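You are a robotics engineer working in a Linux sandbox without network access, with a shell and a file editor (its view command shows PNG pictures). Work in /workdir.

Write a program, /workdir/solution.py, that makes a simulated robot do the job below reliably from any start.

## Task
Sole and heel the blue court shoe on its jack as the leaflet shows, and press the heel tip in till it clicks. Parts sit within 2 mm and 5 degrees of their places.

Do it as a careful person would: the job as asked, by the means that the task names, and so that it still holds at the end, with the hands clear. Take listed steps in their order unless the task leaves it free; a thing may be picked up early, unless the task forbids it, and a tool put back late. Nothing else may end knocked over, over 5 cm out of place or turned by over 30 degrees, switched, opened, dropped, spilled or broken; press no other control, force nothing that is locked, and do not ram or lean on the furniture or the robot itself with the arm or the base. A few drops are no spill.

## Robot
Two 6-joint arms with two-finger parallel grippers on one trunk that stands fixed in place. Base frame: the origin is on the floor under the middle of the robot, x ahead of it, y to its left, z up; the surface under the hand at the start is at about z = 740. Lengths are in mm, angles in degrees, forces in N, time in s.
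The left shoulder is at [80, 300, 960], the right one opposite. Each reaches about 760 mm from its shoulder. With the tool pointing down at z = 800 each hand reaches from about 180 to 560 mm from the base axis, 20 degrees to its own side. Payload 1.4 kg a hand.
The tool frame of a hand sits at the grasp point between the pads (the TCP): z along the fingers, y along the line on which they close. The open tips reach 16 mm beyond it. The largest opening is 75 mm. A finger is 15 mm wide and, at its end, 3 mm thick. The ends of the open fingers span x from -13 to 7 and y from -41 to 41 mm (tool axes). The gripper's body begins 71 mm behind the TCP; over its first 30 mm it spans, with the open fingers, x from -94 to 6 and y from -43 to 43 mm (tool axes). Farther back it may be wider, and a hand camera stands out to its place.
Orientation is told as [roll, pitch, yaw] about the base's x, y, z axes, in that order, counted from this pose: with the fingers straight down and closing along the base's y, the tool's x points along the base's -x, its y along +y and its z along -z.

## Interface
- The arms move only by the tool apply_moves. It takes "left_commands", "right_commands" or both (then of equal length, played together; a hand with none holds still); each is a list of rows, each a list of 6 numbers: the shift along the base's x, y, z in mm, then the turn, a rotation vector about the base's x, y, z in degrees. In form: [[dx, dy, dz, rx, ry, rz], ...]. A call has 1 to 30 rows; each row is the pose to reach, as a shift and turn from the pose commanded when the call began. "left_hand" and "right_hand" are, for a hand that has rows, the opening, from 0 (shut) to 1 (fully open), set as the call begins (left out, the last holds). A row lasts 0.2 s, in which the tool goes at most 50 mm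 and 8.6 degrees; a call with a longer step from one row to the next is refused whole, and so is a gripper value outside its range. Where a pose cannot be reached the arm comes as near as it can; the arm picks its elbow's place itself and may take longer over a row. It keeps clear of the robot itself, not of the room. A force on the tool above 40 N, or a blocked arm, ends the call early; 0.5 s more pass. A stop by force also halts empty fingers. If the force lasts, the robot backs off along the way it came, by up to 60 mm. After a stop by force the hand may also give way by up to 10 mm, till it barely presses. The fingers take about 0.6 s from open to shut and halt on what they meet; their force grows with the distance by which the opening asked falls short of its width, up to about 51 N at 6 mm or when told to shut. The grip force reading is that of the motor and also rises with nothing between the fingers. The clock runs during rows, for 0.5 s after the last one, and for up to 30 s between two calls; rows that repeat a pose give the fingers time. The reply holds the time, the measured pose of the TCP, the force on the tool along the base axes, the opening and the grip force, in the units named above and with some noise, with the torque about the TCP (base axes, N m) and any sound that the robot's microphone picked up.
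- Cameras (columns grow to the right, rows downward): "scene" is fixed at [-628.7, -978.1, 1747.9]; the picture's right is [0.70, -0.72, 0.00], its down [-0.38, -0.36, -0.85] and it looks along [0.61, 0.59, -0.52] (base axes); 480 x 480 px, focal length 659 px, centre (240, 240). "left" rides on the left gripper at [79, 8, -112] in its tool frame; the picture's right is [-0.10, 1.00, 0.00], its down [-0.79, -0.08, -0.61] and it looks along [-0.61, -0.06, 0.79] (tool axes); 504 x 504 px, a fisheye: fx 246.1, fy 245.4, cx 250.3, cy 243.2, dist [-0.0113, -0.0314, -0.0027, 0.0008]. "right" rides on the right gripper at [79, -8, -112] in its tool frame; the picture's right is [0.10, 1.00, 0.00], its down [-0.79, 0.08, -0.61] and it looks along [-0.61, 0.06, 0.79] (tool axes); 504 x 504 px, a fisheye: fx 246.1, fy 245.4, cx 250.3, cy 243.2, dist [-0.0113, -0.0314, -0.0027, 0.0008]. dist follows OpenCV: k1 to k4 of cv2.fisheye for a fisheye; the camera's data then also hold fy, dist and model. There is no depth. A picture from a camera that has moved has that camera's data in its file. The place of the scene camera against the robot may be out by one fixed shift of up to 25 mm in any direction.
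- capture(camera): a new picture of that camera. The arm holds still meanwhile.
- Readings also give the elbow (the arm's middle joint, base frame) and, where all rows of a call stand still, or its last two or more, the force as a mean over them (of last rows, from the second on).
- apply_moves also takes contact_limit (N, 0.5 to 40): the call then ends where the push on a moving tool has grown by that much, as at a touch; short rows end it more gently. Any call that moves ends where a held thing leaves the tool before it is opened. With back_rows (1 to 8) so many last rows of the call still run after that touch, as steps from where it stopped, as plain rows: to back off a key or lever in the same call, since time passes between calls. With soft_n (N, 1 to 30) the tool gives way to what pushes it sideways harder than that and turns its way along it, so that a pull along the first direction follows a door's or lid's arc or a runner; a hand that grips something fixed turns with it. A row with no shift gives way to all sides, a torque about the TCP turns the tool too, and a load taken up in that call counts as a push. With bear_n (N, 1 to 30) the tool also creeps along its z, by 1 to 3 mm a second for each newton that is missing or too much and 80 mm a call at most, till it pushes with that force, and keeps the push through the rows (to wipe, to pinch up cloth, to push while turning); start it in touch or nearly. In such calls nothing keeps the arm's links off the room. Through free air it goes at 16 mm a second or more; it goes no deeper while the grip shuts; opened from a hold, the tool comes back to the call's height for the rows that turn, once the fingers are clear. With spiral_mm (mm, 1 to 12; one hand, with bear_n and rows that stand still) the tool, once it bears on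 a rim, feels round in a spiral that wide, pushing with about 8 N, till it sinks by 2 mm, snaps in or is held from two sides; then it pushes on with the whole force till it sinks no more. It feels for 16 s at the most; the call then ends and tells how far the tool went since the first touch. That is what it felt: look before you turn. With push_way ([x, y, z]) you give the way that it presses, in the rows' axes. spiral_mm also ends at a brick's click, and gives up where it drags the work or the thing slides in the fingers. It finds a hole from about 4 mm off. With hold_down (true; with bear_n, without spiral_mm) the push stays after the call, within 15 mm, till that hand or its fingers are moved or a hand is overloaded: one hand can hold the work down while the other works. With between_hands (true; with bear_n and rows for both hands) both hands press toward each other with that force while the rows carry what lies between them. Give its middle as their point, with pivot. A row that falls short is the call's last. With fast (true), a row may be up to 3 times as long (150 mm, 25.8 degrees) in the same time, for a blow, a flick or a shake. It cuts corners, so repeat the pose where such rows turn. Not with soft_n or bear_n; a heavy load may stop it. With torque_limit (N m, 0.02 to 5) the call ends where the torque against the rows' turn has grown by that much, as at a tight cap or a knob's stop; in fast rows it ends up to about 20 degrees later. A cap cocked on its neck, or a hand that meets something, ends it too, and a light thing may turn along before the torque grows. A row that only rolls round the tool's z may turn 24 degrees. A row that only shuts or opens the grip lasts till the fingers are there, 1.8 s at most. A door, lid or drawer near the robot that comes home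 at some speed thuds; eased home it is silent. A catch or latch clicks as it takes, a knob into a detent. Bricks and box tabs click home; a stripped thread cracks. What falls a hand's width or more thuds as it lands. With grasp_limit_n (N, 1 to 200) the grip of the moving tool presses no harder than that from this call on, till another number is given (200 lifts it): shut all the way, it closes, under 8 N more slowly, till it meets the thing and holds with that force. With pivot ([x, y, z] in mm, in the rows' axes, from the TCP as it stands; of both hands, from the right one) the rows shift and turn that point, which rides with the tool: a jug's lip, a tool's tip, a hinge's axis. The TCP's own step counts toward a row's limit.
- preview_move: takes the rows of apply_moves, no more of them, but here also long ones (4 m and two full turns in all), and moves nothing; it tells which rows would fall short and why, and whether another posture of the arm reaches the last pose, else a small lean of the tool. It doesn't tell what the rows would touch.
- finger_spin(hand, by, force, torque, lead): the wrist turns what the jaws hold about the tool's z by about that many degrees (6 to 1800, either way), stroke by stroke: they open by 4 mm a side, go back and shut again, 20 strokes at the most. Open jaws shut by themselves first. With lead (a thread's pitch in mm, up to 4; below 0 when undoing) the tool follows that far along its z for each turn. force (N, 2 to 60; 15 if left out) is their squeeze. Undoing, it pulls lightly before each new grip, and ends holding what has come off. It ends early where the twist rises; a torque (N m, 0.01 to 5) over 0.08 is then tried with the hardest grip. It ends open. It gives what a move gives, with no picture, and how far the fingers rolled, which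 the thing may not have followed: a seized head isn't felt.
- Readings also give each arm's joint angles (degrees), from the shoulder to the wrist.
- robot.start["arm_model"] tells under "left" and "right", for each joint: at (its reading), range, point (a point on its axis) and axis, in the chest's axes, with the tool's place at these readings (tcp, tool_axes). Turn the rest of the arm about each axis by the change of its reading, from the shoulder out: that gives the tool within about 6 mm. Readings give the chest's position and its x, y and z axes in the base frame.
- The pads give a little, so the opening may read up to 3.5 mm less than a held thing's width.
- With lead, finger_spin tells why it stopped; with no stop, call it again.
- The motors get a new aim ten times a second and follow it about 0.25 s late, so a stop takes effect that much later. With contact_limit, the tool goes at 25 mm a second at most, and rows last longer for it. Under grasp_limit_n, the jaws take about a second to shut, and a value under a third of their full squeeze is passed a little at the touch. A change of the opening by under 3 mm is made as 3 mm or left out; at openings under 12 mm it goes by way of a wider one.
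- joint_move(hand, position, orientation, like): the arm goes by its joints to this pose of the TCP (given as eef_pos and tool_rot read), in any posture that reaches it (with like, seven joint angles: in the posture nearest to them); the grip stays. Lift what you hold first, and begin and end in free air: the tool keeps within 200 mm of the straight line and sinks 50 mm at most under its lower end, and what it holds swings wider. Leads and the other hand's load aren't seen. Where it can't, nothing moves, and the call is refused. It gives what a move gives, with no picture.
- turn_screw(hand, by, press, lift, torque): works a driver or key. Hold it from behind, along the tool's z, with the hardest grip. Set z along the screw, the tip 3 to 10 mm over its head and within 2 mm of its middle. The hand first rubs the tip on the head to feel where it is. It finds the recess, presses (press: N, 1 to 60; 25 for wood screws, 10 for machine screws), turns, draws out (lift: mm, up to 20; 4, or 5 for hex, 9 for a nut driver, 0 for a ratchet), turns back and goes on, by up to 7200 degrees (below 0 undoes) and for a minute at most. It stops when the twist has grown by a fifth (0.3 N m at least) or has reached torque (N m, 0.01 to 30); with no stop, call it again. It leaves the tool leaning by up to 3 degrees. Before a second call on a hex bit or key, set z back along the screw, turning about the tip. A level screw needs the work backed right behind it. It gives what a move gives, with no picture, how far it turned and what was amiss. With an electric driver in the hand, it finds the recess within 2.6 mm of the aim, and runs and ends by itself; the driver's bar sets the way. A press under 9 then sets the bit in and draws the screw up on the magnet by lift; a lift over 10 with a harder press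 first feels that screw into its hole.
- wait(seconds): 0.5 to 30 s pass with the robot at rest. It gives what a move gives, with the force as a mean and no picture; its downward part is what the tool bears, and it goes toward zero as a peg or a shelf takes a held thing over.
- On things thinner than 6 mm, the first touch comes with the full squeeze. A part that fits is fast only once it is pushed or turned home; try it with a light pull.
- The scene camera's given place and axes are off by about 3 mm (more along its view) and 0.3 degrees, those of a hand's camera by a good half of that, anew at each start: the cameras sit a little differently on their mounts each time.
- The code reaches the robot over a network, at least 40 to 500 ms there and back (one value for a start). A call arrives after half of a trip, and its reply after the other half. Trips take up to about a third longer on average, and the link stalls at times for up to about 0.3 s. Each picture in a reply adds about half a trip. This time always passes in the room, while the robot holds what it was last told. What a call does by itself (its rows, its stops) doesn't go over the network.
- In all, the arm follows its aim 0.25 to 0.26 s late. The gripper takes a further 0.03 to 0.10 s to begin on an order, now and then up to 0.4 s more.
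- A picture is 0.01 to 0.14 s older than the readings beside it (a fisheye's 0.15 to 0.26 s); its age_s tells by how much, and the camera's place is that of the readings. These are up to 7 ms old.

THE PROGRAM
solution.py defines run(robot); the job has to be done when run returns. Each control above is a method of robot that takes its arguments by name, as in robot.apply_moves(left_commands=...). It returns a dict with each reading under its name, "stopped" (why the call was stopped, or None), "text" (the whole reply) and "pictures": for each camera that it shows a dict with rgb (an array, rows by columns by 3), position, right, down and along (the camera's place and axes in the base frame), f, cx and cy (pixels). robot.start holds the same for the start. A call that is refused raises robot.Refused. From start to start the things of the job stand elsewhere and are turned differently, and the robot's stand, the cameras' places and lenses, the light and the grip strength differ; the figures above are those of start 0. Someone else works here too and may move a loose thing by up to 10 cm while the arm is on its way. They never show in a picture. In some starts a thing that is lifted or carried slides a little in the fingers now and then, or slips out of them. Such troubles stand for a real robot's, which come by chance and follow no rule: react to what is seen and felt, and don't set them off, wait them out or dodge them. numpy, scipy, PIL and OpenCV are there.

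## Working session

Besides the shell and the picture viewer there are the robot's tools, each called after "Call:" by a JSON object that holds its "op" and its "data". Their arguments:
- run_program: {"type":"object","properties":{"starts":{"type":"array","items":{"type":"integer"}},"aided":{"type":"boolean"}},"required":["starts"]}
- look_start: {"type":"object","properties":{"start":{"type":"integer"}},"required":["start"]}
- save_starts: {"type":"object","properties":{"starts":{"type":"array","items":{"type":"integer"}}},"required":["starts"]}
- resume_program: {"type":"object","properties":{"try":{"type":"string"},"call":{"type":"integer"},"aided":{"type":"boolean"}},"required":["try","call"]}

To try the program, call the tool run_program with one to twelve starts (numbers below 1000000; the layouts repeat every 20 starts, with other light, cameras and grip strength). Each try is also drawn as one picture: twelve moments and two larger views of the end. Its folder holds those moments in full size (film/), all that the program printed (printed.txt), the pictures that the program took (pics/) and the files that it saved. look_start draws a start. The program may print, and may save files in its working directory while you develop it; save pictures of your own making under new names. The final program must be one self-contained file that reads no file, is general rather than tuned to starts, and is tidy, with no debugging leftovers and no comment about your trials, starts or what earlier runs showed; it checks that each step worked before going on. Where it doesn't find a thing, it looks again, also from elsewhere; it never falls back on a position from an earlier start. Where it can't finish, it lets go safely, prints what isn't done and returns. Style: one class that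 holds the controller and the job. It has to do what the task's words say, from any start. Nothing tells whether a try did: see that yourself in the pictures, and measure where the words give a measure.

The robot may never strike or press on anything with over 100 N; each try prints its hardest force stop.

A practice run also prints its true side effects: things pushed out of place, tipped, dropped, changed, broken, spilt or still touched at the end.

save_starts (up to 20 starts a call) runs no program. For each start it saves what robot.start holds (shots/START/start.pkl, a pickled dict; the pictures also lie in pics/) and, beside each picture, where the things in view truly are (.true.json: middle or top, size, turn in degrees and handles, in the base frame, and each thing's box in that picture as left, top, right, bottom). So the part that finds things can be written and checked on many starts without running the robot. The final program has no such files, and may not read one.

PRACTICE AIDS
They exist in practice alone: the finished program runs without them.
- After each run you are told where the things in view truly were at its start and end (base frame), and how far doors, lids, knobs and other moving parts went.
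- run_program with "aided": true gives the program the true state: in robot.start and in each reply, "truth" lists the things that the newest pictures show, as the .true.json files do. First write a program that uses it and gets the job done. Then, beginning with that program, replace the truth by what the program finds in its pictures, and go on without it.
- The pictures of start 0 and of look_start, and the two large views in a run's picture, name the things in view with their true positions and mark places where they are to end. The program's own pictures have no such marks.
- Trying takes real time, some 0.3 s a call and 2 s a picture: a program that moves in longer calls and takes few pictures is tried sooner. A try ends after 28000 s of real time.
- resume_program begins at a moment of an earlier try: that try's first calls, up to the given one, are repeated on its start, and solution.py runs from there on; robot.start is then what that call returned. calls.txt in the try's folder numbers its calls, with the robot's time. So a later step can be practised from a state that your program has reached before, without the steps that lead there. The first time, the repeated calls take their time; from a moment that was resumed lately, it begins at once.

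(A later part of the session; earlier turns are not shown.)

```bash
cd /workdir; cat src/d_a_space.py src/d_b_grips.py src/e_a_state.py
```

```text
# ---------------------------------------------------------------- room taken up by the things and the hands

TABLE = 740
SEAT_HEIGHT = 844
BOXES = {  # x, y and z ranges in each thing's frame; for BENT things z counts from the arch
    'shoe': [(-214, -95, -43, 46, -45, 2.5), (-95, 28, -33, 31, -120, 2.5), (-205, -95, -26, 26, -150, 0),
             (-7, 7, -5, 5, 0, 42), (-185, -93, -6, 6, 0, 11)],
    'shank': [(-118, 13, -13, 12, 0, 2.5)],
    'cork': [(-198, -128, -27, 31, 39.5, 42)],
    'sole': [(-211, -95, -40, 43, 2.5, 6.5), (-95, 27, -32, 29, 2.5, 6.5)],
    'tread': [(-203, -130, -28, 32, 46, 49.5)],
    'heel': [(-30, 26, -28, 28, 6.5, 14), (-26, 22, -23, 23, 14, 24), (-22, 18, -19, 19, 24, 38.3)],
    'plate': [(-18, 17, -17.5, 17.5, 38.3, 41.3)],
    'tip': [(-18, 17, -17.5, 17.5, 41.8, 49.6), (-2, 2, -2, 2, 30, 42)],
    'holder': [(-11, 11, -11, 11, 25.8, 41.8)],
    'board': [(-120, 120, -78, 78, -20, 0), (-95, -41, 22, 58, 0, 10), (35, 89, 22, 58, 0, 10), (-15, 13, -59, -37, 0, 10)],
    'rest': [(-120, 120, -70, 70, -20, 0), (-110, -5, -70, 70, 0, 48)],
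    'leaflet': [(0, 150, -700, 700, -50, 315)],
    'trunk': [(-200, 180, -480, 480, 790, 856), (-200, 125, -480, 480, 0, 1020)],
    'bench': [(-900, 900, -900, 900, -99, 0), (-400, 400, 340, 900, 0, 45), (-400, 400, -900, -430, 0, 35)],
    'anything': [(-220, 220, -380, 380, -200, 0)]}
BENT = ('shoe', 'shank', 'sole')
FLOORS = ('bench', 'board', 'rest')
REACH = 16.1  # of the fingertips beyond the TCP
CAMERA = {hand: frame([79, 7.65 * s, -112.3], np.array([[-.0975 * s, .9952, 0], [-.7872, -.0771 * s, -.6118],
                                                        [-.6089, -.0597 * s, .791]]).T) for hand, s in SIDE.items()}


def box_distance(name, T, points):
    p = carry(inverse(T), points.reshape(-1, 3))
    if name in BENT:
        p[:, 2] -= arch(p[:, 0])
    nearest = np.full(len(p), np.inf)
    for box in np.reshape(BOXES[name], (-1, 3, 2)):
        d = np.maximum(box[:, 0] - p, p - box[:, 1])
        nearest = np.minimum(nearest, np.linalg.norm(np.maximum(d, 0), axis=1) + np.minimum(d.max(1), 0))
    return nearest.reshape(points.shape[:-1])


def finger_points(opening, count=3):
    """Points along the edges of both fingers, for one opening or many."""
    rings = np.concatenate([finger_rings(0, side) for side in (1, -1)], 1)
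    rings[2, :, 2] = REACH
    edges = np.r_[np.linspace(rings[0], rings[1], count)[:-1], np.linspace(rings[1], rings[2], count)]
    return (edges + np.multiply.outer(opening, np.repeat([Y, -Y], 4, 0) / 2)[..., None, :, :]).reshape(np.shape(opening) + (-1, 3))


def finger_distance(points, opening):
    """About how far points in the tool's frame lie from its fingers."""
    x, y, z = np.moveaxis(points, -1, 0)
    far, thick = (np.interp(z, FINGER[:, 0], FINGER[:, k]) for k in (2, 4))
    return np.max([z - REACH, x - 7, (far - x) * .75, opening / 2 - np.abs(y), np.abs(y) - opening / 2 - thick], 0)


def hand_balls(hand):
    body = [(x, y, -82, 17) for x in (-82, -44, -6) for y in (-31, 0, 31)]
    camera = [(*corner, 1) for corner in carry(CAMERA[hand], list(product((-10, 10), (-10, 10), (-21, -1))))]
    return np.array(body + camera + [(-44, 0, -120, 38), (86, 8.5 * SIDE[hand], -121.5, 11), (20, 0, -121, 9), (50, 0, -121, 9)])


def arm_balls(hand, q, riding):
    """Balls (centres, radii) that fill the arm at joint angles q, with those that ride on the tool."""
    T, points, _ = arm_chain(hand, q)
    forearm = [points[..., 2, :] + t * (points[..., 3, :] - points[..., 2, :]) for t in (0, .3, .55, .8, 1)]
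    centres = np.concatenate([carry(T, riding[:, :3]), np.stack(forearm + [points[..., 4, :]], -2)], -2)
    return centres, np.r_[riding[:, 3], 55, 50, 45, 45, 45, 42]


def ball_distance(points, centres, radii):
    squares = (points ** 2).sum(-1)[..., None] - 2 * points @ centres.T + (centres ** 2).sum(-1)
    return (np.sqrt(np.maximum(squares, 0)) - radii).min(-1)


def arm_gap(first, second):
    """The distance between two arms, each given by its balls."""
    return (ball_distance(first[0], *second) - first[1]).min(-1)


# ---------------------------------------------------------------- ways to hold the parts

ROUND = ((-7, 0, 0), (0, 90, 2))
GRIPS = {  # how far the fingertips reach past the near face and the leeway in that; x, heading and cost of edges to grip
    'shank': (4.5, 1.5, ((-25, 0, 0), (-55, 6.5, 1), (-70, 2.5, 1), (-90, -3.4, 3))), 'cork': (5, 1.6, ((-149, -3, 0), (-172, -4, 8))),
    'sole': (6.3, 1.7, ((-73, 1, 1), (-64, 2.5, 0), (-52, 6, 0), (-20, 0, 4))), 'tread': (3.7, 1, ((-154, -3, 0), (-177, -5, 8))),
    'heel': (9, 2.5, ROUND), 'plate': (3.4, .8, ROUND), 'tip': (5.5, 1.3, ROUND)}
GUIDES = {  # the points of a part that must meet the post or the pins, and the lifts at which they do
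    'shank': ([(0, 0), PINS[2, :2]], (41.8, 8.7)), 'cork': (PINS[:2, :2], (11.3,)),
    'sole': ([(0, 0), PINS[0, :2]], (39.3, 8.8)), 'tread': (PINS[:2, :2], (4.8,)), 'heel': ([(-12, 0), (12, 0)], (35.3,)),
    'plate': ([(-12, 0), (12, 0)], (3.5,)), 'tip': ([(-8, 0), (8, 0)], (12,))}


def pointing(lean, band):
    """A tool pose that leans so, with the lowest band of its fingers centred on the origin and reaching down to it."""
    corners, usual = np.array([(6, 0, -11.4), (6.2, 0, REACH), (-5.4, 0, REACH), (-29.6, 0, -11.4)]), np.clip(lean, -45, 90)
    T = turn(Y, -usual) @ DOWN
    x, _, z = carry(T, np.linspace(corners[:-1], corners[1:], 60).reshape(-1, 3)).T
    low = x[z < z.min() + band]
    return turn(Y, usual - lean) @ frame([-(low.min() + low.max()) / 2, 0, -z.min()]) @ T


def grips_of(name):
    """Tool poses in a part's frame that pinch it by its edges, with the width between the fingers and a cost."""
    (depth, _, places), body, grips = GRIPS[name], hand_balls('left'), []
    leans = np.r_[-85:-45:10, -45:20:5, 20:65:2.5, 65:91:5, 100:131:10]
    for (x, edges, cost), under, flip, lean in product(places, (0, 1), (0, 180), leans):
        slope = np.arctan2(arch(x - 1) - arch(x + 1), 2) / DEG
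        site = frame([x, 0, FACES[name][1 - under] + arch(x)]) @ turn(Y, slope) @ turn(Z, edges + flip) @ turn(X, 180 * under)
        T = site @ frame(-depth * Z) @ pointing(lean, 2.5)
        u, v, w = carry(inverse(T), MESH[name].points).T
        across = v[(w < REACH) & (u < 6.2) & (u > -5.4 - .88 * (REACH - w))]
        if np.ptp(across) < 64 and (box_distance(name, np.eye(4), carry(T, body[:, :3])) > body[:, 3] + 4).all():
            grips.append((T @ frame(Y * (across.min() + across.max()) / 2), np.ptp(across), cost + ((lean - 5) / 25) ** 2))
    return Record(**dict(zip(('poses', 'widths', 'costs'), map(np.array, zip(*grips)))))


def rise(T):
    """The steepest way up in the plane of the fingers."""
    return unit(Z - T[..., 2, 1, None] * T[..., :3, 1])


def guide_points(name):
    points = ring(np.array(GUIDES[name][0], float), FACES[name][0] - TIP_PIN[1] * (name == 'tip'))
    return points + np.outer(arch(points[:, 0]), Z)


HOLDS = {name: grips_of(name) for name in PARTS}


# ---------------------------------------------------------------- the controller and the job

ARM_ERRORS = np.array([  # what the readings do not show, as mean and spread; six numbers to a row
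    [np.zeros(6), np.array([2, 2, 2, 2, 2, 2]) * DEG],  # the joints' zero points
    [np.array([0, .05, .07, .3, 1, 0]) * DEG, np.array([0, .05, .07, .3, .5, .3]) * DEG],  # their give under load
    [np.array([-.15, 0, 0, 0, 0, 0]) * DEG, np.array([.08, .05, .05, .05, .05, .05]) * DEG],  # their play
    [np.zeros(6), np.array([.07, .05, .06, .1, .12, .12]) * DEG],  # what changes from move to move
    [np.zeros(6), spread(4, .5)],  # the shoulder's place
    [np.zeros(6), spread(1.5, .2)]])  # the camera's seat
HOMES = {  # where to look first, against the shoe: middle and reach, and whether the thing lies about square
    'sole': ((-95, 140, -62), (80, 70), True), 'shank': ((-65, 210, -64), (80, 70), True),
    'cork': ((-160, -105, -85), (60, 60), True), 'tread': ((-30, -105, -85), (60, 60), True),
    'plate': ((-95, -195, -85), (60, 60), True), 'holder': ((-170, -195, -88), (60, 60), True),
    'heel': ((-80, -200, -84), (170, 130), False), 'tip': ((-80, -200, -92), (170, 130), False)}
SUPPORTS = {  # heights of a part's origin when it lies level on its stand, the board or the bench
    'shank': (760,), 'sole': (757.5,), 'cork': (718.3, 708.6, 700.6), 'tread': (712.1, 702.1, 694.1), 'heel': (741.5, 733.5),
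    'plate': (719.7, 709.7, 701.7), 'tip': (722.2,), 'holder': (722.2,)}
STANDS = {  # where the middle of each stand lies from those of the things on it
    'board': {'cork': (68, -40, 0), 'tread': (-62, -39, 0), 'plate': (1, 48, 0), 'holder': (78, 48, 0)},
    'rest': {'sole': (0, 24, 0), 'shank': (-40, -55, 0)}}
BOARD_SPOTS = ((-3, 40, 0), (74, -44, 0))
FRICTION = np.array([.15, 1, .45, .2, .25, .3]) * DEG  # how far a joint's aim must lead it to start it
DRAG = np.array([.15, .65, .45, .2, .25, .3]) * DEG  # and how far it stops short
STIFFNESS = np.array([80, 80, 80, 10, 10, 10]) * 1000  # N mm for each radian that a joint trails its aim
PATIENCE = 2000  # seconds after which nothing new is begun


class Cobbler:
    """Keeps a joint estimate of the arms' errors and the things' poses, and does the job with it."""

    def __init__(self, robot):
        self.robot, self.reply = robot, robot.start
        self.random = np.random.default_rng(0)
        self.q = {hand: read_joints(hand, robot.start) for hand in SIDE}
        self.aim = dict(self.q)
        self.lag, self.bias = ({hand: np.zeros(6) for hand in SIDE} for _ in range(2))
        self.trust, self.adrift = dict.fromkeys(SIDE, 0), set(SIDE)
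        self.opening = dict.fromkeys(SIDE, 75.)
        self.fixtures = {'bench': frame([450, 0, TABLE]), 'anything': frame([430, 0, 900]), 'trunk': np.eye(4),
                         'leaflet': frame([490, 0, TABLE]) @ turn(Y, 31)}
        self.poses, self.holder_of, self.homes = {}, {}, {}
        self.views, self.attempts, self.detours, self.done = [], [], [], []
        self.lens, self.width, self.clicked = prepare(robot.start['pictures']['left']), 0, False
        self.slots = {'left': np.arange(36), 'right': np.arange(36, 72)}
        self.slots.update({name: 72 + 6 * i + np.arange(6) for i, name in enumerate(MESH)})
        self.state, spreads = (np.r_[np.tile(ARM_ERRORS[:, k].ravel(), 2), np.zeros(6 * len(MESH))] for k in (0, 1))
        self.doubt = np.diag(spreads ** 2)

    # ------------------------------------------------------------ the estimate

    def errors(self, hand, q):
        """How far the joints lie from these readings, the loads on them and the shoulder's true pose."""
        zero, give, play, wobble, stand, _ = self.state[self.slots[hand]].reshape(6, 6)
        load, shoulder = gravity_torques(*arm_chain(hand, q)), frame([60, 300 * SIDE[hand], 960])
        return zero + give * load + play * self.lag[hand] + wobble, load, shoulder @ screw(stand) @ inverse(shoulder)

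    def tool(self, hand):
        """The true tool pose, and how its twist in the base frame depends on the state."""
        error, load, base = self.errors(hand, self.q[hand])
        T, points, axes = arm_chain(hand, self.q[hand] + error)
        joints, slope = joint_twists(points, axes), np.zeros((6, len(self.state)))
        slope[:, self.slots[hand][:30]] = np.c_[joints, joints * load, joints * self.lag[hand], joints, adjoint(frame(points[0]))]
        return base @ T, slope

    def eye(self, hand):
        T, slope = self.tool(hand)
        seat = self.slots[hand][30:]
        T = T @ CAMERA[hand] @ screw(self.state[seat])
        slope[:, seat] = adjoint(T)
        return T, slope

    def locate(self, name):
        if name in SIDE:
            return self.tool(name)
        T, slope = self.tool(self.holder_of[name]) if name in self.holder_of else (np.eye(4), np.zeros((6, len(self.state))))
        T = T @ self.poses[name]
        slope[:, self.slots[name]] = adjoint(T)
        return T, slope

    def pose(self, name):
        return self.locate(name)[0]

    def middle(self, name):
        return carry(self.pose(name), MESH[name].middle)

    def relation(self, origin, name):
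        """A thing's pose in a frame (given with its slope), and the slope of its own twist."""
        T, slope = self.locate(name)
        return inverse(origin[0]) @ T, adjoint(inverse(T)) @ (slope - origin[1])

    def absorb(self, relation, pose, curvature, pull=np.zeros(6)):
        """Kalman update with a measurement of a relative pose."""
        total = np.zeros(len(self.state))
        for _ in range(3):
            T, slope = relation()
            gain = self.doubt @ slope.T @ np.linalg.inv(np.eye(6) + curvature @ slope @ self.doubt @ slope.T)
            step = gain @ (pull + curvature @ (twist_of(inverse(T) @ pose) + slope @ total)) - total
            total += step
            self.state[:72] += step[:72]
            for name in self.poses:
                self.poses[name] = self.poses[name] @ screw(step[self.slots[name]])
        self.doubt -= gain @ curvature @ slope @ self.doubt
        self.doubt = (self.doubt + self.doubt.T) / 2

    def loosen(self, name, shift, degrees):
        """Allow for a thing having moved by about so much along and about its own axes."""
        self.doubt[np.ix_(self.slots[name], self.slots[name])] += doubt_about(name, np.eye(4), shift, degrees)

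    def put(self, name, pose, doubt):
        i = self.slots[name]
        self.poses[name] = pose
        self.holder_of.pop(name, None)
        self.doubt[i] = self.doubt[:, i] = 0
        self.doubt[np.ix_(i, i)] = doubt

    def hand_over(self, name, hand):
        """From now on the thing rides with this hand, or (None) with the bench."""
        origin = self.tool(hand) if hand else (np.eye(4), 0)
        self.poses[name], slope = self.relation(origin, name)
        self.holder_of.pop(name, None)
        if hand:
            self.holder_of[name] = hand
        change = np.eye(len(self.state))
        change[self.slots[name]] = slope
        self.doubt = change @ self.doubt @ change.T

    def expect(self, name, pose, shift, degrees, origin=None):
        """Take in that a thing lies about so, in the base frame or in that of another thing."""
        self.absorb(lambda: self.relation(self.locate(origin) if origin else (np.eye(4), 0), name), pose,
                    np.linalg.inv(doubt_about(name, pose, shift, degrees)))

    def note(self, reply):
        """Take in the readings after a move."""
        self.reply = reply
        self.clicked |= 'tip' in self.holder_of and any(sound in str(reply.get('heard')) for sound in ('snap', 'click'))
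        for hand in SIDE:
            q, wobble = read_joints(hand, reply), self.slots[hand][18:24]
            way = np.abs(q - self.q[hand]).max()
            kept = np.exp(-way / .3) * (.8 if way > .06 * DEG else 1)
            self.q[hand], self.opening[hand] = q, reply[hand + '_opening']
            self.lag[hand] = np.tanh(2 * (self.aim[hand] - q) / FRICTION)
            self.state[wobble] *= kept
            self.doubt[wobble] *= kept
            self.doubt[:, wobble] *= kept
            self.doubt[wobble, wobble] += (1 - kept ** 2) * ARM_ERRORS[3, 1] ** 2
        for name in self.holder_of:
            self.loosen(name, .08, .15)

    # ------------------------------------------------------------ seeing

    def stage(self, view, hand, tool=None):
        """Tell a view where its camera is (or would be, at that tool pose) and what may stand in its way."""
        tools = {h: tool if h == hand and tool is not None else self.pose(h) for h in SIDE}
        view.pose = tools[hand] @ CAMERA[hand] @ screw(self.state[self.slots[hand][30:]])
        to_eye = inverse(view.pose)
        view.solids = {name: carry(to_eye @ self.pose(name), MESH[name].triangles) for name in self.poses}
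        view.solids.update({h: carry(to_eye @ tools[h], finger_mesh(self.opening[h]).triangles) for h in SIDE})
        if 'shoe' in self.poses:
            corners = carry(to_eye @ self.fixtures['leaflet'], [(0, -215, 0), (0, 215, 0), (0, 215, 310), (0, -215, 310)])
            view.solids['leaflet'] = corners[[(0, 1, 2), (0, 2, 3)], :]
        centres, radii = arm_balls(OTHER[hand], self.true_joints(OTHER[hand]), hand_balls(OTHER[hand]))
        view.balls = np.c_[carry(to_eye, centres), radii]

    def observe(self, view, hand, name, loose=False):
        """Fit a thing where it is expected in a new picture, or near there if it is loose. A poor fit is not used."""
        T, slope = self.relation(self.eye(hand), name)
        pose, floor = view.pose @ T, doubt_about(name, np.eye(4), .12, 25 / size_of(name))
        depth = carry(T, MESH[name].middle) @ T[:3, :3] * .5 / size_of(name)
        floor[:3, :3] += np.outer(depth, depth)
        doubt = slope @ self.doubt @ slope.T + floor
        fit = search(view, name, pose, doubt, self.random, 2)
        gain, per_degree = {None: (.09, 0), hand: (.09, .013), OTHER[hand]: (.26, 0)}[self.holder_of.get(name)]
        for shift, degrees in ((1, 2), (3, 7)):
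            if loose and fit.points > 12 and fit.quality + gain < .97:
                again = search(view, name, pose, doubt + doubt_about(name, np.eye(4), shift, degrees), self.random, 2)
                better = fit.quality + gain + per_degree * np.linalg.norm(rotation_vector(inverse(pose) @ again.pose))
                if again.quality > max(.55, better) and again.points > .7 * fit.points:
                    fit = again
                    self.loosen(name, shift, degrees)
        fit.good = fit.points > 12 and fit.quality > .5
        if fit.good:
            self.trust_fit(view, hand, name, fit, floor)
        return fit

    def trust_fit(self, view, hand, name, fit, floor):
        soften = np.linalg.inv(np.eye(6) + fit.curvature @ floor)
        self.absorb(lambda: self.relation(self.eye(hand), name), inverse(view.pose) @ fit.pose, soften @ fit.curvature, soften @ fit.pull)
        self.stage(view, hand)

    def observe_fingers(self, view, hand):
        """Learn how the camera sits from where it shows its own fingers."""
        self.stage(view, hand)
        T, slope = self.relation(self.eye(hand), hand)
        fit = refine([view], hand, finger_mesh(self.opening[hand]), view.pose @ T, slope @ self.doubt @ slope.T, (4, 3, 2, 1.5, 1))
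        if fit.quality > .5:
            self.trust_fit(view, hand, hand, fit, np.diag(spread(.25, .2) ** 2))

    def judge(self, views, name, pose):
        """Fit a guess to the pictures, and mark it down as far as it sinks into the bench or another thing."""
        fit = weigh(views, name, pose)
        points = carry(fit.pose, MESH[name].points)
        gaps = {other: box_distance(other, self.pose(other), np.r_[[carry(fit.pose, core_of(name))], points])
                for other in self.poses if other != name}
        sunk = -min([points[:, 2].min() - TABLE] + [gap.min() + 2 for gap in gaps.values()])
        fit.score -= .02 * max(0, sunk - 3) + .3 * any(gap[0] < -.9 for other, gap in gaps.items() if other in PARTS)
        fit.rank = (fit.score - .35) * fit.points ** .4
        return fit

    def identify(self, name, spots, square=False, hints=()):
        """The best fit of a thing near one of these spots, each given with the pictures that show it best."""
        guesses = [(score - .02 * k, pose, views[:4]) for spot, views in spots for k, (score, pose) in
                   enumerate(anneal(views[:3], name, spot, trial_turns(name, square, self.random), self.random)[:4])]
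        guesses = sorted(guesses, key=lambda guess: -guess[0])[:3 if square else 6]
        fits = [self.judge(views, name, pose) for _, pose, views in guesses] + [self.judge(spots[0][1], name, T) for T in hints]
        best = max(fits, key=lambda fit: fit.rank, default=None)
        if best and not square:
            for changes in (look_alikes(name), [screw(spread(1, 6) * self.random.normal(size=6)) for _ in range(3)]):
                best = max([best] + [self.judge(best.views, name, best.pose @ T) for T in changes], key=lambda fit: fit.rank)
        return best

    def detect(self, views, name, middle, reach, square=False):
        """The best fit of a thing anywhere round this middle, on the bench or on the shoe."""
        for view, other in product(views, set(self.poses) - set(self.holder_of)):
            view.solids[other] = carry(inverse(view.pose) @ self.poses[other], MESH[other].triangles)
        x, y = (np.arange(-r, r + 1, 3.) for r in reach)
        grid = middle + np.stack(np.broadcast_arrays(x[:, None], y, 0), -1)
        if 'shoe' in self.poses:
            along, across, _ = carry(inverse(self.pose('shoe')), grid.reshape(-1, 3)).T.reshape(3, len(x), -1)
            over = (np.abs(across) < 42) & (np.abs(along + 92) < 122)
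            grid[over, 2] = SEAT_HEIGHT + 16 + arch(along[over])
        free = grid[..., 0] > 0
        for other in set(self.poses) - {name, 'shoe', *self.done}:
            free &= box_distance(other, self.pose(other), grid) > 5
        return self.identify(name, blobs(views, name, grid, free), square)

    def true_joints(self, hand):
        return arm_joints(hand, self.pose(hand))
```

```bash
cd /workdir; cat src/e_b_motion.py src/e_c_find.py
```

```text
    # ------------------------------------------------------------ keeping clear

    def obstacles(self):
        return {**self.fixtures, **{name: T for name, T in self.poses.items() if name not in self.holder_of}}

    def distance(self, points, names):
        return np.min([box_distance(name, T, points) for name, T in self.obstacles().items() if name in names], 0)

    def riding(self, hand):
        """Balls that ride on the tool: gripper, camera, fingers and what is held."""
        held = [carry(self.poses[name], MESH[name].points[::12]) for name, holder in self.holder_of.items() if holder == hand]
        points = np.vstack([finger_points(self.opening[hand])] + held)
        return np.vstack([hand_balls(hand), np.c_[points, np.zeros(len(points))]])

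    def arm(self, hand, T=None):
        """The balls that fill an arm as it stands, or as it would stand at a tool pose."""
        return arm_balls(hand, arm_joints(hand, self.pose(hand) if T is None else T), self.riding(hand))

    def free_space(self, centres, radii):
        """The least distance between an arm's balls and the things."""
        return (self.distance(centres, BOXES) - radii).min(-1)

    def clearance(self, hand, q):
        """The least distance between the arm and anything else, for each row of true joint angles."""
        balls = arm_balls(hand, q, self.riding(hand))
        return np.minimum(self.free_space(*balls), arm_gap(balls, self.arm(OTHER[hand])) - 8)

    def room(self, hand, q):
        """Degrees left to the nearest joint limit, for true joint angles."""
        return np.minimum(joint_room(q) + 1, joint_room(q + self.q[hand] - self.true_joints(hand)))

    def route(self, hand, goal):
        """Corners of a path in true joint angles that keeps clear of everything, or None."""
        ends = np.array([self.true_joints(hand), goal])
        tight = self.clearance(hand, ends) - 3

        def free(a, b):
            path = np.linspace(a, b, 22)
            need = (tight + 35 * np.linalg.norm(path[..., None, :] - ends, axis=-1)).min(-1)
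            return (self.clearance(hand, path) > np.minimum(need, 22)).all(0)

        def length(*corners):
            return sum(np.linalg.norm(b - a, axis=-1) for a, b in zip(corners, corners[1:]))

        if free(*ends):
            return [goal]
        lifted = arm_joints(hand, frame(np.outer([40, 80, 130], Z))[:, None] @ arm_chain(hand, ends)[0]).reshape(-1, 6)
        for scatter in (.15, .3, .45, .6):
            via = ends[0] + (goal - ends[0]) * self.random.uniform(0, 1, (300, 1))
            via = np.r_[lifted, via + scatter * (self.random.normal(size=(300, 6)) * [.6, 1, 1, 1, 1, 1] - [0, 1, 0, 0, 0, 0])]
            via = via[(self.room(hand, via) > 2) & (self.clearance(hand, via) > 25)]
            via = via[np.argsort(length(ends[0], via, goal))[:45]]
            if len(via):
                first, last = (free(end + 0 * via, via) for end in ends)
                if (first & last).any():
                    return [via[first & last][0], goal]
                for a, b in sorted(product(via[first], via[last]), key=lambda ab: length(ends[0], *ab, goal))[:40]:
                    if free(a, b):
                        return [a, b, goal]
        return None

    # ------------------------------------------------------------ moving

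    def readings_for(self, hand, T):
        """The joint readings at which the tool truly has this pose."""
        error, _, base = self.errors(hand, arm_joints(hand, T))
        return arm_joints(hand, inverse(base) @ T) - error

    def send(self, hand, aims, opening=None):
        """Command the arm through these joint angles, with more rows where a step is too long. Tells whether all ran."""
        corners, aims = [self.aim[hand]] + list(np.clip(aims, JOINT_LOW - JOINT_SPARE, JOINT_HIGH + JOINT_SPARE)), []
        for a, b in zip(corners, corners[1:]):
            T = arm_chain(hand, np.linspace(a, b, 9))[0]
            steps = max(np.linalg.norm(np.diff(T[:, :3, 3], axis=0), axis=1).max() / 40,
                        np.linalg.norm(rotation_vector(T[1:] @ inverse(T[:-1])), axis=1).max() / 7.5)
            aims += list(np.linspace(a, b, int(8 * steps) + 2)[1:])
        fingers = {} if opening is None else {hand + '_hand': float(np.clip(opening / 75, 0, 1))}
        for i in range(0, len(aims), 30):
            before, T = arm_chain(hand, self.aim[hand])[0], arm_chain(hand, np.array(aims[i:i + 30]))[0]
            rows = np.c_[T[:, :3, 3] - before[:3, 3], rotation_vector(T @ inverse(before))].tolist()
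            reply = self.robot.apply_moves(**{hand + '_commands': rows}, **fingers)
            self.aim[hand] = aims[i:i + 30][-1]
            self.note(reply)
            halted = reply['stopped'] or 'out of reach' in reply['text']
            if halted:
                self.aim[hand], self.trust[hand] = self.q[hand], 0
                self.adrift.add(hand)
                break
        self.check_grip()
        return not halted

    def anchor(self, hand):
        """After a stop the commanded pose is not known exactly; make it the one that is read."""
        position, orientation, like = (self.reply[hand + key] for key in ('_eef_pos', '_tool_rot', '_joint angles'))
        with suppress(self.robot.Refused):
            reply = self.robot.joint_move(hand=hand, position=position, orientation=orientation, like=like)
            self.aim[hand] = self.q[hand]
            self.adrift.discard(hand)
            self.note(reply)

    def check_grip(self):
        for name, hand in list(self.holder_of.items()):
            if self.opening[hand] < self.width - 7:
                self.hand_over(name, None)
                raise RuntimeError('the %s has left the fingers' % name)

    def set_fingers(self, hand, opening):
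        self.send(hand, [self.aim[hand]] * 2, opening)

    def try_travel(self, hand, goal, opening=None):
        """Go to a tool pose by a free way. Tells whether there was one."""
        if hand in self.adrift and self.free_space(*self.arm(hand)) > 10:
            self.anchor(hand)
        corners = self.route(hand, arm_joints(hand, goal))
        if corners is None:
            return False
        self.bias[hand], self.trust[hand] = np.zeros(6), 0
        if not self.send(hand, np.repeat([self.readings_for(hand, arm_chain(hand, q)[0]) for q in corners], 2, 0), opening):
            raise RuntimeError('the %s arm was stopped on its way' % hand)
        return True

    def travel(self, hand, goal, opening=None):
        if not self.try_travel(hand, goal, opening):
            raise RuntimeError('the %s hand finds no free way' % hand)

    def park(self, hand):
        goal = frame([340, 300 * SIDE[hand], 970]) @ turn(Y, -20) @ DOWN
        if np.linalg.norm(self.pose(hand)[:3, 3] - goal[:3, 3]) > 30:
            self.try_travel(hand, goal, None if hand in self.holder_of.values() else 75)

    def slide(self, hand, goal, step=6):
        """Go straight to a nearby pose, with each joint's aim ahead of it by what its friction takes."""
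        start = self.pose(hand)
        twist = twist_of(inverse(start) @ goal)
        shares = np.linspace(0, 1, int(np.linalg.norm(twist[:3]) / step) + 2)[1:-1]
        path = [self.readings_for(hand, T) for T in [start @ screw(twist * share) for share in shares] + [goal]]
        lead = DRAG * np.clip((path[-1] - self.q[hand]) / (.15 * DEG), -1, 1) + self.bias[hand] * (goal[2, 3] < start[2, 3])
        self.send(hand, [q + lead for q in path + path[-1:]])

    def back_off(self, hand, way):
        self.slide(hand, frame(way) @ self.pose(hand), 8)

    def glide(self, hand, goal, way=Z):
        """Hop back and come in on a pose so that every joint arrives moving, and learn by how much it misses."""
        q, top = (self.readings_for(hand, frame(way * lift) @ goal) for lift in (0, 8))
        side = np.where(np.abs(top - q) > .25 * DEG, np.sign(top - q), -1)
        top = q + side * np.maximum(np.abs(top - q), .25 * DEG)
        aims = [top + side * FRICTION * 1.2] * 2 + [q + (top - q) * share - side * DRAG for share in (.8, .6, .4, .2, 0, 0, 0)]
        if not self.send(hand, np.array(aims) + self.bias[hand]):
            raise RuntimeError('the %s hand does not get there' % hand)
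        self.trust[hand] += 1
        self.bias[hand] = np.clip(self.bias[hand] + (q - self.q[hand]) / min(self.trust[hand] + .5, 3.5), -2 * DEG, 2 * DEG)

    def settle(self, hand, goal, miss, way=Z):
        """Glide to the pose that goal() gives till miss() is under 1, asking a little less each time."""
        for k in range(10):
            self.glide(hand, goal(), way)
            if miss() < 1 + .06 * k:
                break

    # ------------------------------------------------------------ looking

    def look(self, hand, loose=None):
        """Take a picture and update all that is near. Tells whether the loose thing, which may have moved, was seen."""
        view, seen = prepare(self.robot.capture(camera=hand)['pictures'][hand]), False
        self.stage(view, hand)
        for name in sorted(self.poses, key=lambda name: (name == loose, name != 'shoe', -len(MESH[name].points))):
            if name == loose or np.linalg.norm(self.middle(name) - view.pose[:3, 3]) < 320:
                self.loosen(name, .03, .02)
                seen = self.observe(view, hand, name, name == loose).good and name == loose
        self.views = self.views[-5:] + [view]
        return seen

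    def inspect(self, name, hands=SIDE):
        """Look at a part with the cameras that are near it; one of them has to see it."""
        near = [hand for hand in hands if np.linalg.norm(self.pose(hand)[:3, 3] - self.middle(name)) < 230]
        if not any([self.look(hand, name) for hand in near]):
            raise RuntimeError('the %s is not seen where it was' % name)

    def viewpoints(self, hand, target, way, distance, count=1):
        """Tool poses from which the hand's camera sees the target along about this way, the best first."""
        n, draw = 10000, self.random.uniform
        T = turn(Z, draw(-120, 120, n)) @ turn(Y, draw(-70, 35, n)) @ turn(X, draw(-35, 35, n)) @ DOWN
        up, aside, far = draw(-.05, .6, n), draw(-.4, .4, n), distance * draw(.8, 1.9, n)
        ray = (T[:, :3, :3] @ unit(np.c_[-np.tan(up), aside, np.ones(n)])[..., None])[..., 0]
        T[:, :3, 3] = target - ray * far[:, None] - carry(T, CAMERA[hand][:3, 3])
        q = arm_joints(hand, T)
        cost = ((np.arccos(np.clip(ray @ unit(np.asarray(way, float)), -1, 1)) / (14 * DEG)) ** 2 + (5 * np.log(far / distance)) ** 2
                + ((up - .22) / .3) ** 2 + (aside / .3) ** 2 + np.abs(q - self.q[hand]).sum(1) * .5)
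        order, good = np.argsort(cost), []
        order = order[self.room(hand, q[order]) > 3]
        for batch in np.array_split(order, len(order) // 150 + 1):
            sight = target - ray[batch, None] * np.linspace(40, far[batch] - 20, 8).T[..., None]
            free = (ball_distance(sight, *self.arm(OTHER[hand])) > 5) & (self.distance(sight, ('shoe', 'leaflet')) > 2)
            good += list(T[batch[free.all(1) & (self.clearance(hand, q[batch]) > 24)]]) if len(batch) else []
            if len(good) >= count:
                break
        return good[:count]

    def view(self, hand, target, way, distance):
        """Look at a point from about this way. Tells whether the hand could get there."""
        reached = any(self.try_travel(hand, T, 75) for T in self.viewpoints(hand, np.asarray(target, float), way, distance, 3))
        if reached:
            self.look(hand)
        return reached

    def information(self, hand, T, name):
        """What a picture from this tool pose would tell about a thing's twist."""
        self.stage(self.lens, hand, T)
        edge = outline(self.lens, name, MESH[name], self.pose(name))
        A = (edge.normals[:, None] @ edge.slope)[:, 0]
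        return A.T @ (A * edge.weight[:, None])

    def watch(self, name, base, sweep):
        """Bring the free hand's camera to where it best sees a held part meet its base, clear of the other's sweep."""
        holder = self.holder_of[name]
        hand, things = OTHER[holder], (name, base)
        known = [self.information(holder, self.pose(holder), thing) + np.linalg.inv(doubt_about(thing, np.eye(4), 1, 1))
                 for thing in things]
        poses = [T for ahead, down in ((0, .4), (.5, .5), (0, 1), (.7, 1.2), (-.4, .7), (1, .3))
                 for T in self.viewpoints(hand, self.middle(name), [ahead, -SIDE[hand], -down], 130 + size_of(name) / 4, 2)
                 if all(arm_gap(self.arm(hand, T), self.arm(holder, pose)) > 18 for pose in sweep)]
        slopes = np.vstack([np.c_[np.eye(3), -skew(p)] for p in guide_points(name)])
        poses.sort(key=lambda T: sum(np.trace(slopes @ np.linalg.solve(before + self.information(hand, T, thing), slopes.T))
                                     for before, thing in zip(known, things)))
        return any(self.try_travel(hand, T, 75) for T in poses[:4])

    # ------------------------------------------------------------ finding things

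    def find_shoe(self):
        target = middle = np.array([450, 20, 865.])
        for hand, way in [('left', (.25, -.15, -1)), ('right', (.25, .15, -1)), ('left', (.5, -.5, -1)), ('right', (.5, .5, -1))] * 2:
            fit = self.view(hand, target, way, 290) and self.detect(self.views[-1:], 'shoe', middle, (190, 230), True)
            if fit and fit.score > .5:
                target = carry(fit.pose, MESH['shoe'].middle)
                fit = search(self.views[-1], 'shoe', fit.pose, doubt_about('shoe', fit.pose, 2, 2), self.random)
                if fit.quality > .7 and fit.points > 190:
                    break
            self.park(hand)
        else:
            raise RuntimeError('the shoe is not to be seen')
        level = frame([*fit.pose[:2, 3], SEAT_HEIGHT]) @ turn(Z, heading(fit.pose))
        self.put('shoe', level, doubt_about('shoe', level, [30, 30, .01], [.01, .01, 5]))
        self.trust_fit(self.views[-1], hand, 'shoe', fit, doubt_about('shoe', np.eye(4), .5, .3))
        del self.fixtures['anything']
        floor = TABLE - SEAT_HEIGHT
        for name, T in (('bench', frame([-90, 0, floor])), ('leaflet', frame([31, 0, floor]) @ turn(Y, 31)),
                        ('rest', frame([-90, 190, -35])), ('board', frame([-90, -170, -60]))):
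            self.fixtures[name] = self.pose('shoe') @ T
        return hand

    def accept(self, name, fit):
        self.put(name, fit.pose, fit.doubt + doubt_about(name, fit.pose, 1, .7))

    def rest_level(self, name):
        """Where a thing is seen to lie level at the height of a known support, take that as exact."""
        T, middle = self.pose(name), MESH[name].middle
        for height in SUPPORTS[name]:
            if tilt(T) < 4 and abs(carry(T, middle)[2] - middle[2] - height) < 3:
                level = turn(Z, heading(T))
                level[:3, 3] = [*(carry(T, middle) - carry(level, middle))[:2], height]
                self.expect(name, level, [99, 99, .4], [.2, .2, 99])
                if height == SUPPORTS[name][0]:
                    self.homes.setdefault(name, self.pose(name))
                return

    def survey_side(self, hand):
        """Find the things on one side of the shoe."""
        s, homes = SIDE[hand], {name: home for name, home in HOMES.items() if home[0][1] * SIDE[hand] > 0}
        middle, self.views = np.mean([home[0] for home in homes.values()], 0), []
        for shift, way in (((0, 0, 0), (.2, 0, -1)), ((-40, 0, 0), (.5, .4 * s, -1)), ((30, 0, 0), (.4, -.5 * s, -1)),
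                           ((-30, 30 * s, 0), (0, -.2 * s, -1))):
            self.view(hand, carry(self.pose('shoe'), middle + shift), way, 210)
            for name, (place, reach, square) in homes.items():
                if name not in self.poses and len(self.views) > (0 if square else 2):
                    fit = self.detect(self.views, name, carry(self.pose('shoe'), place), reach, square)
                    if fit and fit.score > .58:
                        self.accept(name, fit)
        for name in homes:
            if name in self.poses:
                self.rest_level(name)

    def survey(self):
        """Find the shoe and the parts; seeing them from several sides also calibrates both arms."""
        for hand in SIDE:
            self.observe_fingers(prepare(self.robot.start['pictures'][hand]), hand)
        first = self.find_shoe()
        for hand in (first, OTHER[first]):
            for way, distance in (((.2, -.3 * SIDE[hand], -1), 250), ((.3, -SIDE[hand], -1), 200), ((1, -.2 * SIDE[hand], -1), 210)):
                self.view(hand, carry(self.pose('shoe'), [MESH['shoe'].middle[0], 0, 20]), way, distance)
            self.survey_side(hand)
            self.park(hand)
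        self.place_stands()

    def place_stands(self):
        for stand, offsets in STANDS.items():
            places = [np.r_[carry(T, MESH[name].middle + offsets[name])[:2], heading(T)] for name, T in self.homes.items() if name in offsets]
            x, y, angle = np.median(places, 0) if places else (*self.fixtures[stand][:2, 3], 0)
            self.fixtures[stand] = frame([x, y, TABLE + 8]) @ turn(Z, angle)

    def look_round(self, place, ways, distance, obstacle, pose):
        """Take pictures of a place with the nearer hand, keeping clear of what may stand there."""
        hand = 'left' if place[1] > .7 * self.pose('shoe')[1, 3] else 'right'
        self.fixtures[obstacle] = pose
        try:
            self.park(OTHER[hand])
            return hand if sum(self.view(hand, place, way * np.array([1, SIDE[hand], 1]), distance) for way in ways) else None
        finally:
            del self.fixtures[obstacle]

    def confirm(self, name, guess):
        """Look closely from several sides where a part is thought to be. Tells whether it is there."""
        middle = carry(guess, MESH[name].middle)
        hand = self.look_round(middle, ((.1, 0, -1), (0, -.9, -1), (.9, 0, -1)), 110 + size_of(name) / 2.2, name, guess)
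        fit = hand and self.identify(name, [(middle, self.views[::-1][:4])], hints=[guess])
        if not fit or fit.score < .57:
            return False
        self.accept(name, fit)
        self.look(hand, name)
        self.rest_level(name)
        return True

    def find(self, name):
        """Look for a part where it last was, then round there, then all over the bench. Tells whether it was found."""
        shoe, guess, self.views = self.pose('shoe'), self.poses.pop(name, None), []
        last = carry(shoe, HOMES[name][0]) if guess is None else carry(guess, MESH[name].middle)
        if guess is not None and self.distance(carry(guess, MESH[name].points), BOXES).min() < 12 and self.confirm(name, guess):
            return True
        tiles = carry(shoe, list(product((-170, -20), (-330, -190, -60, 60, 190, 330), (0,))))
        places = [np.r_[p[:2], TABLE + 13] for p in sorted([last, *tiles], key=lambda p: np.linalg.norm((p - last)[:2]))]
        for ways in (((.2, 0, -1), (.5, .5, -1), (.3, -.5, -1)), ((-.2, .2, -1), (.9, 0, -1), (0, -.9, -1))):
            for place in places:
                self.views = []
                seen = self.look_round(place, ways, 220, 'anything', frame([shoe[0, 3] - 90, shoe[1, 3], TABLE + 30]))
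                fit = seen and self.detect(self.views, name, place, (125, 125))
                if fit and fit.score > .44 and self.confirm(name, fit.pose):
                    return True
        return False

    def find_in_hand(self, name):
        """See afresh how a part sits in the fingers."""
        hand, self.views = self.holder_of[name], []
        for way in ((.2, SIDE[hand], -.3), (.7, SIDE[hand], -1)):
            self.view(OTHER[hand], self.middle(name), way, 130 + size_of(name) / 3)
        self.look(hand)
        fit = self.identify(name, [(self.middle(name), self.views)], hints=[self.pose(name)])
        if fit.score > .57:
            self.accept(name, fit)
            self.hand_over(name, hand)
        self.inspect(name)
```

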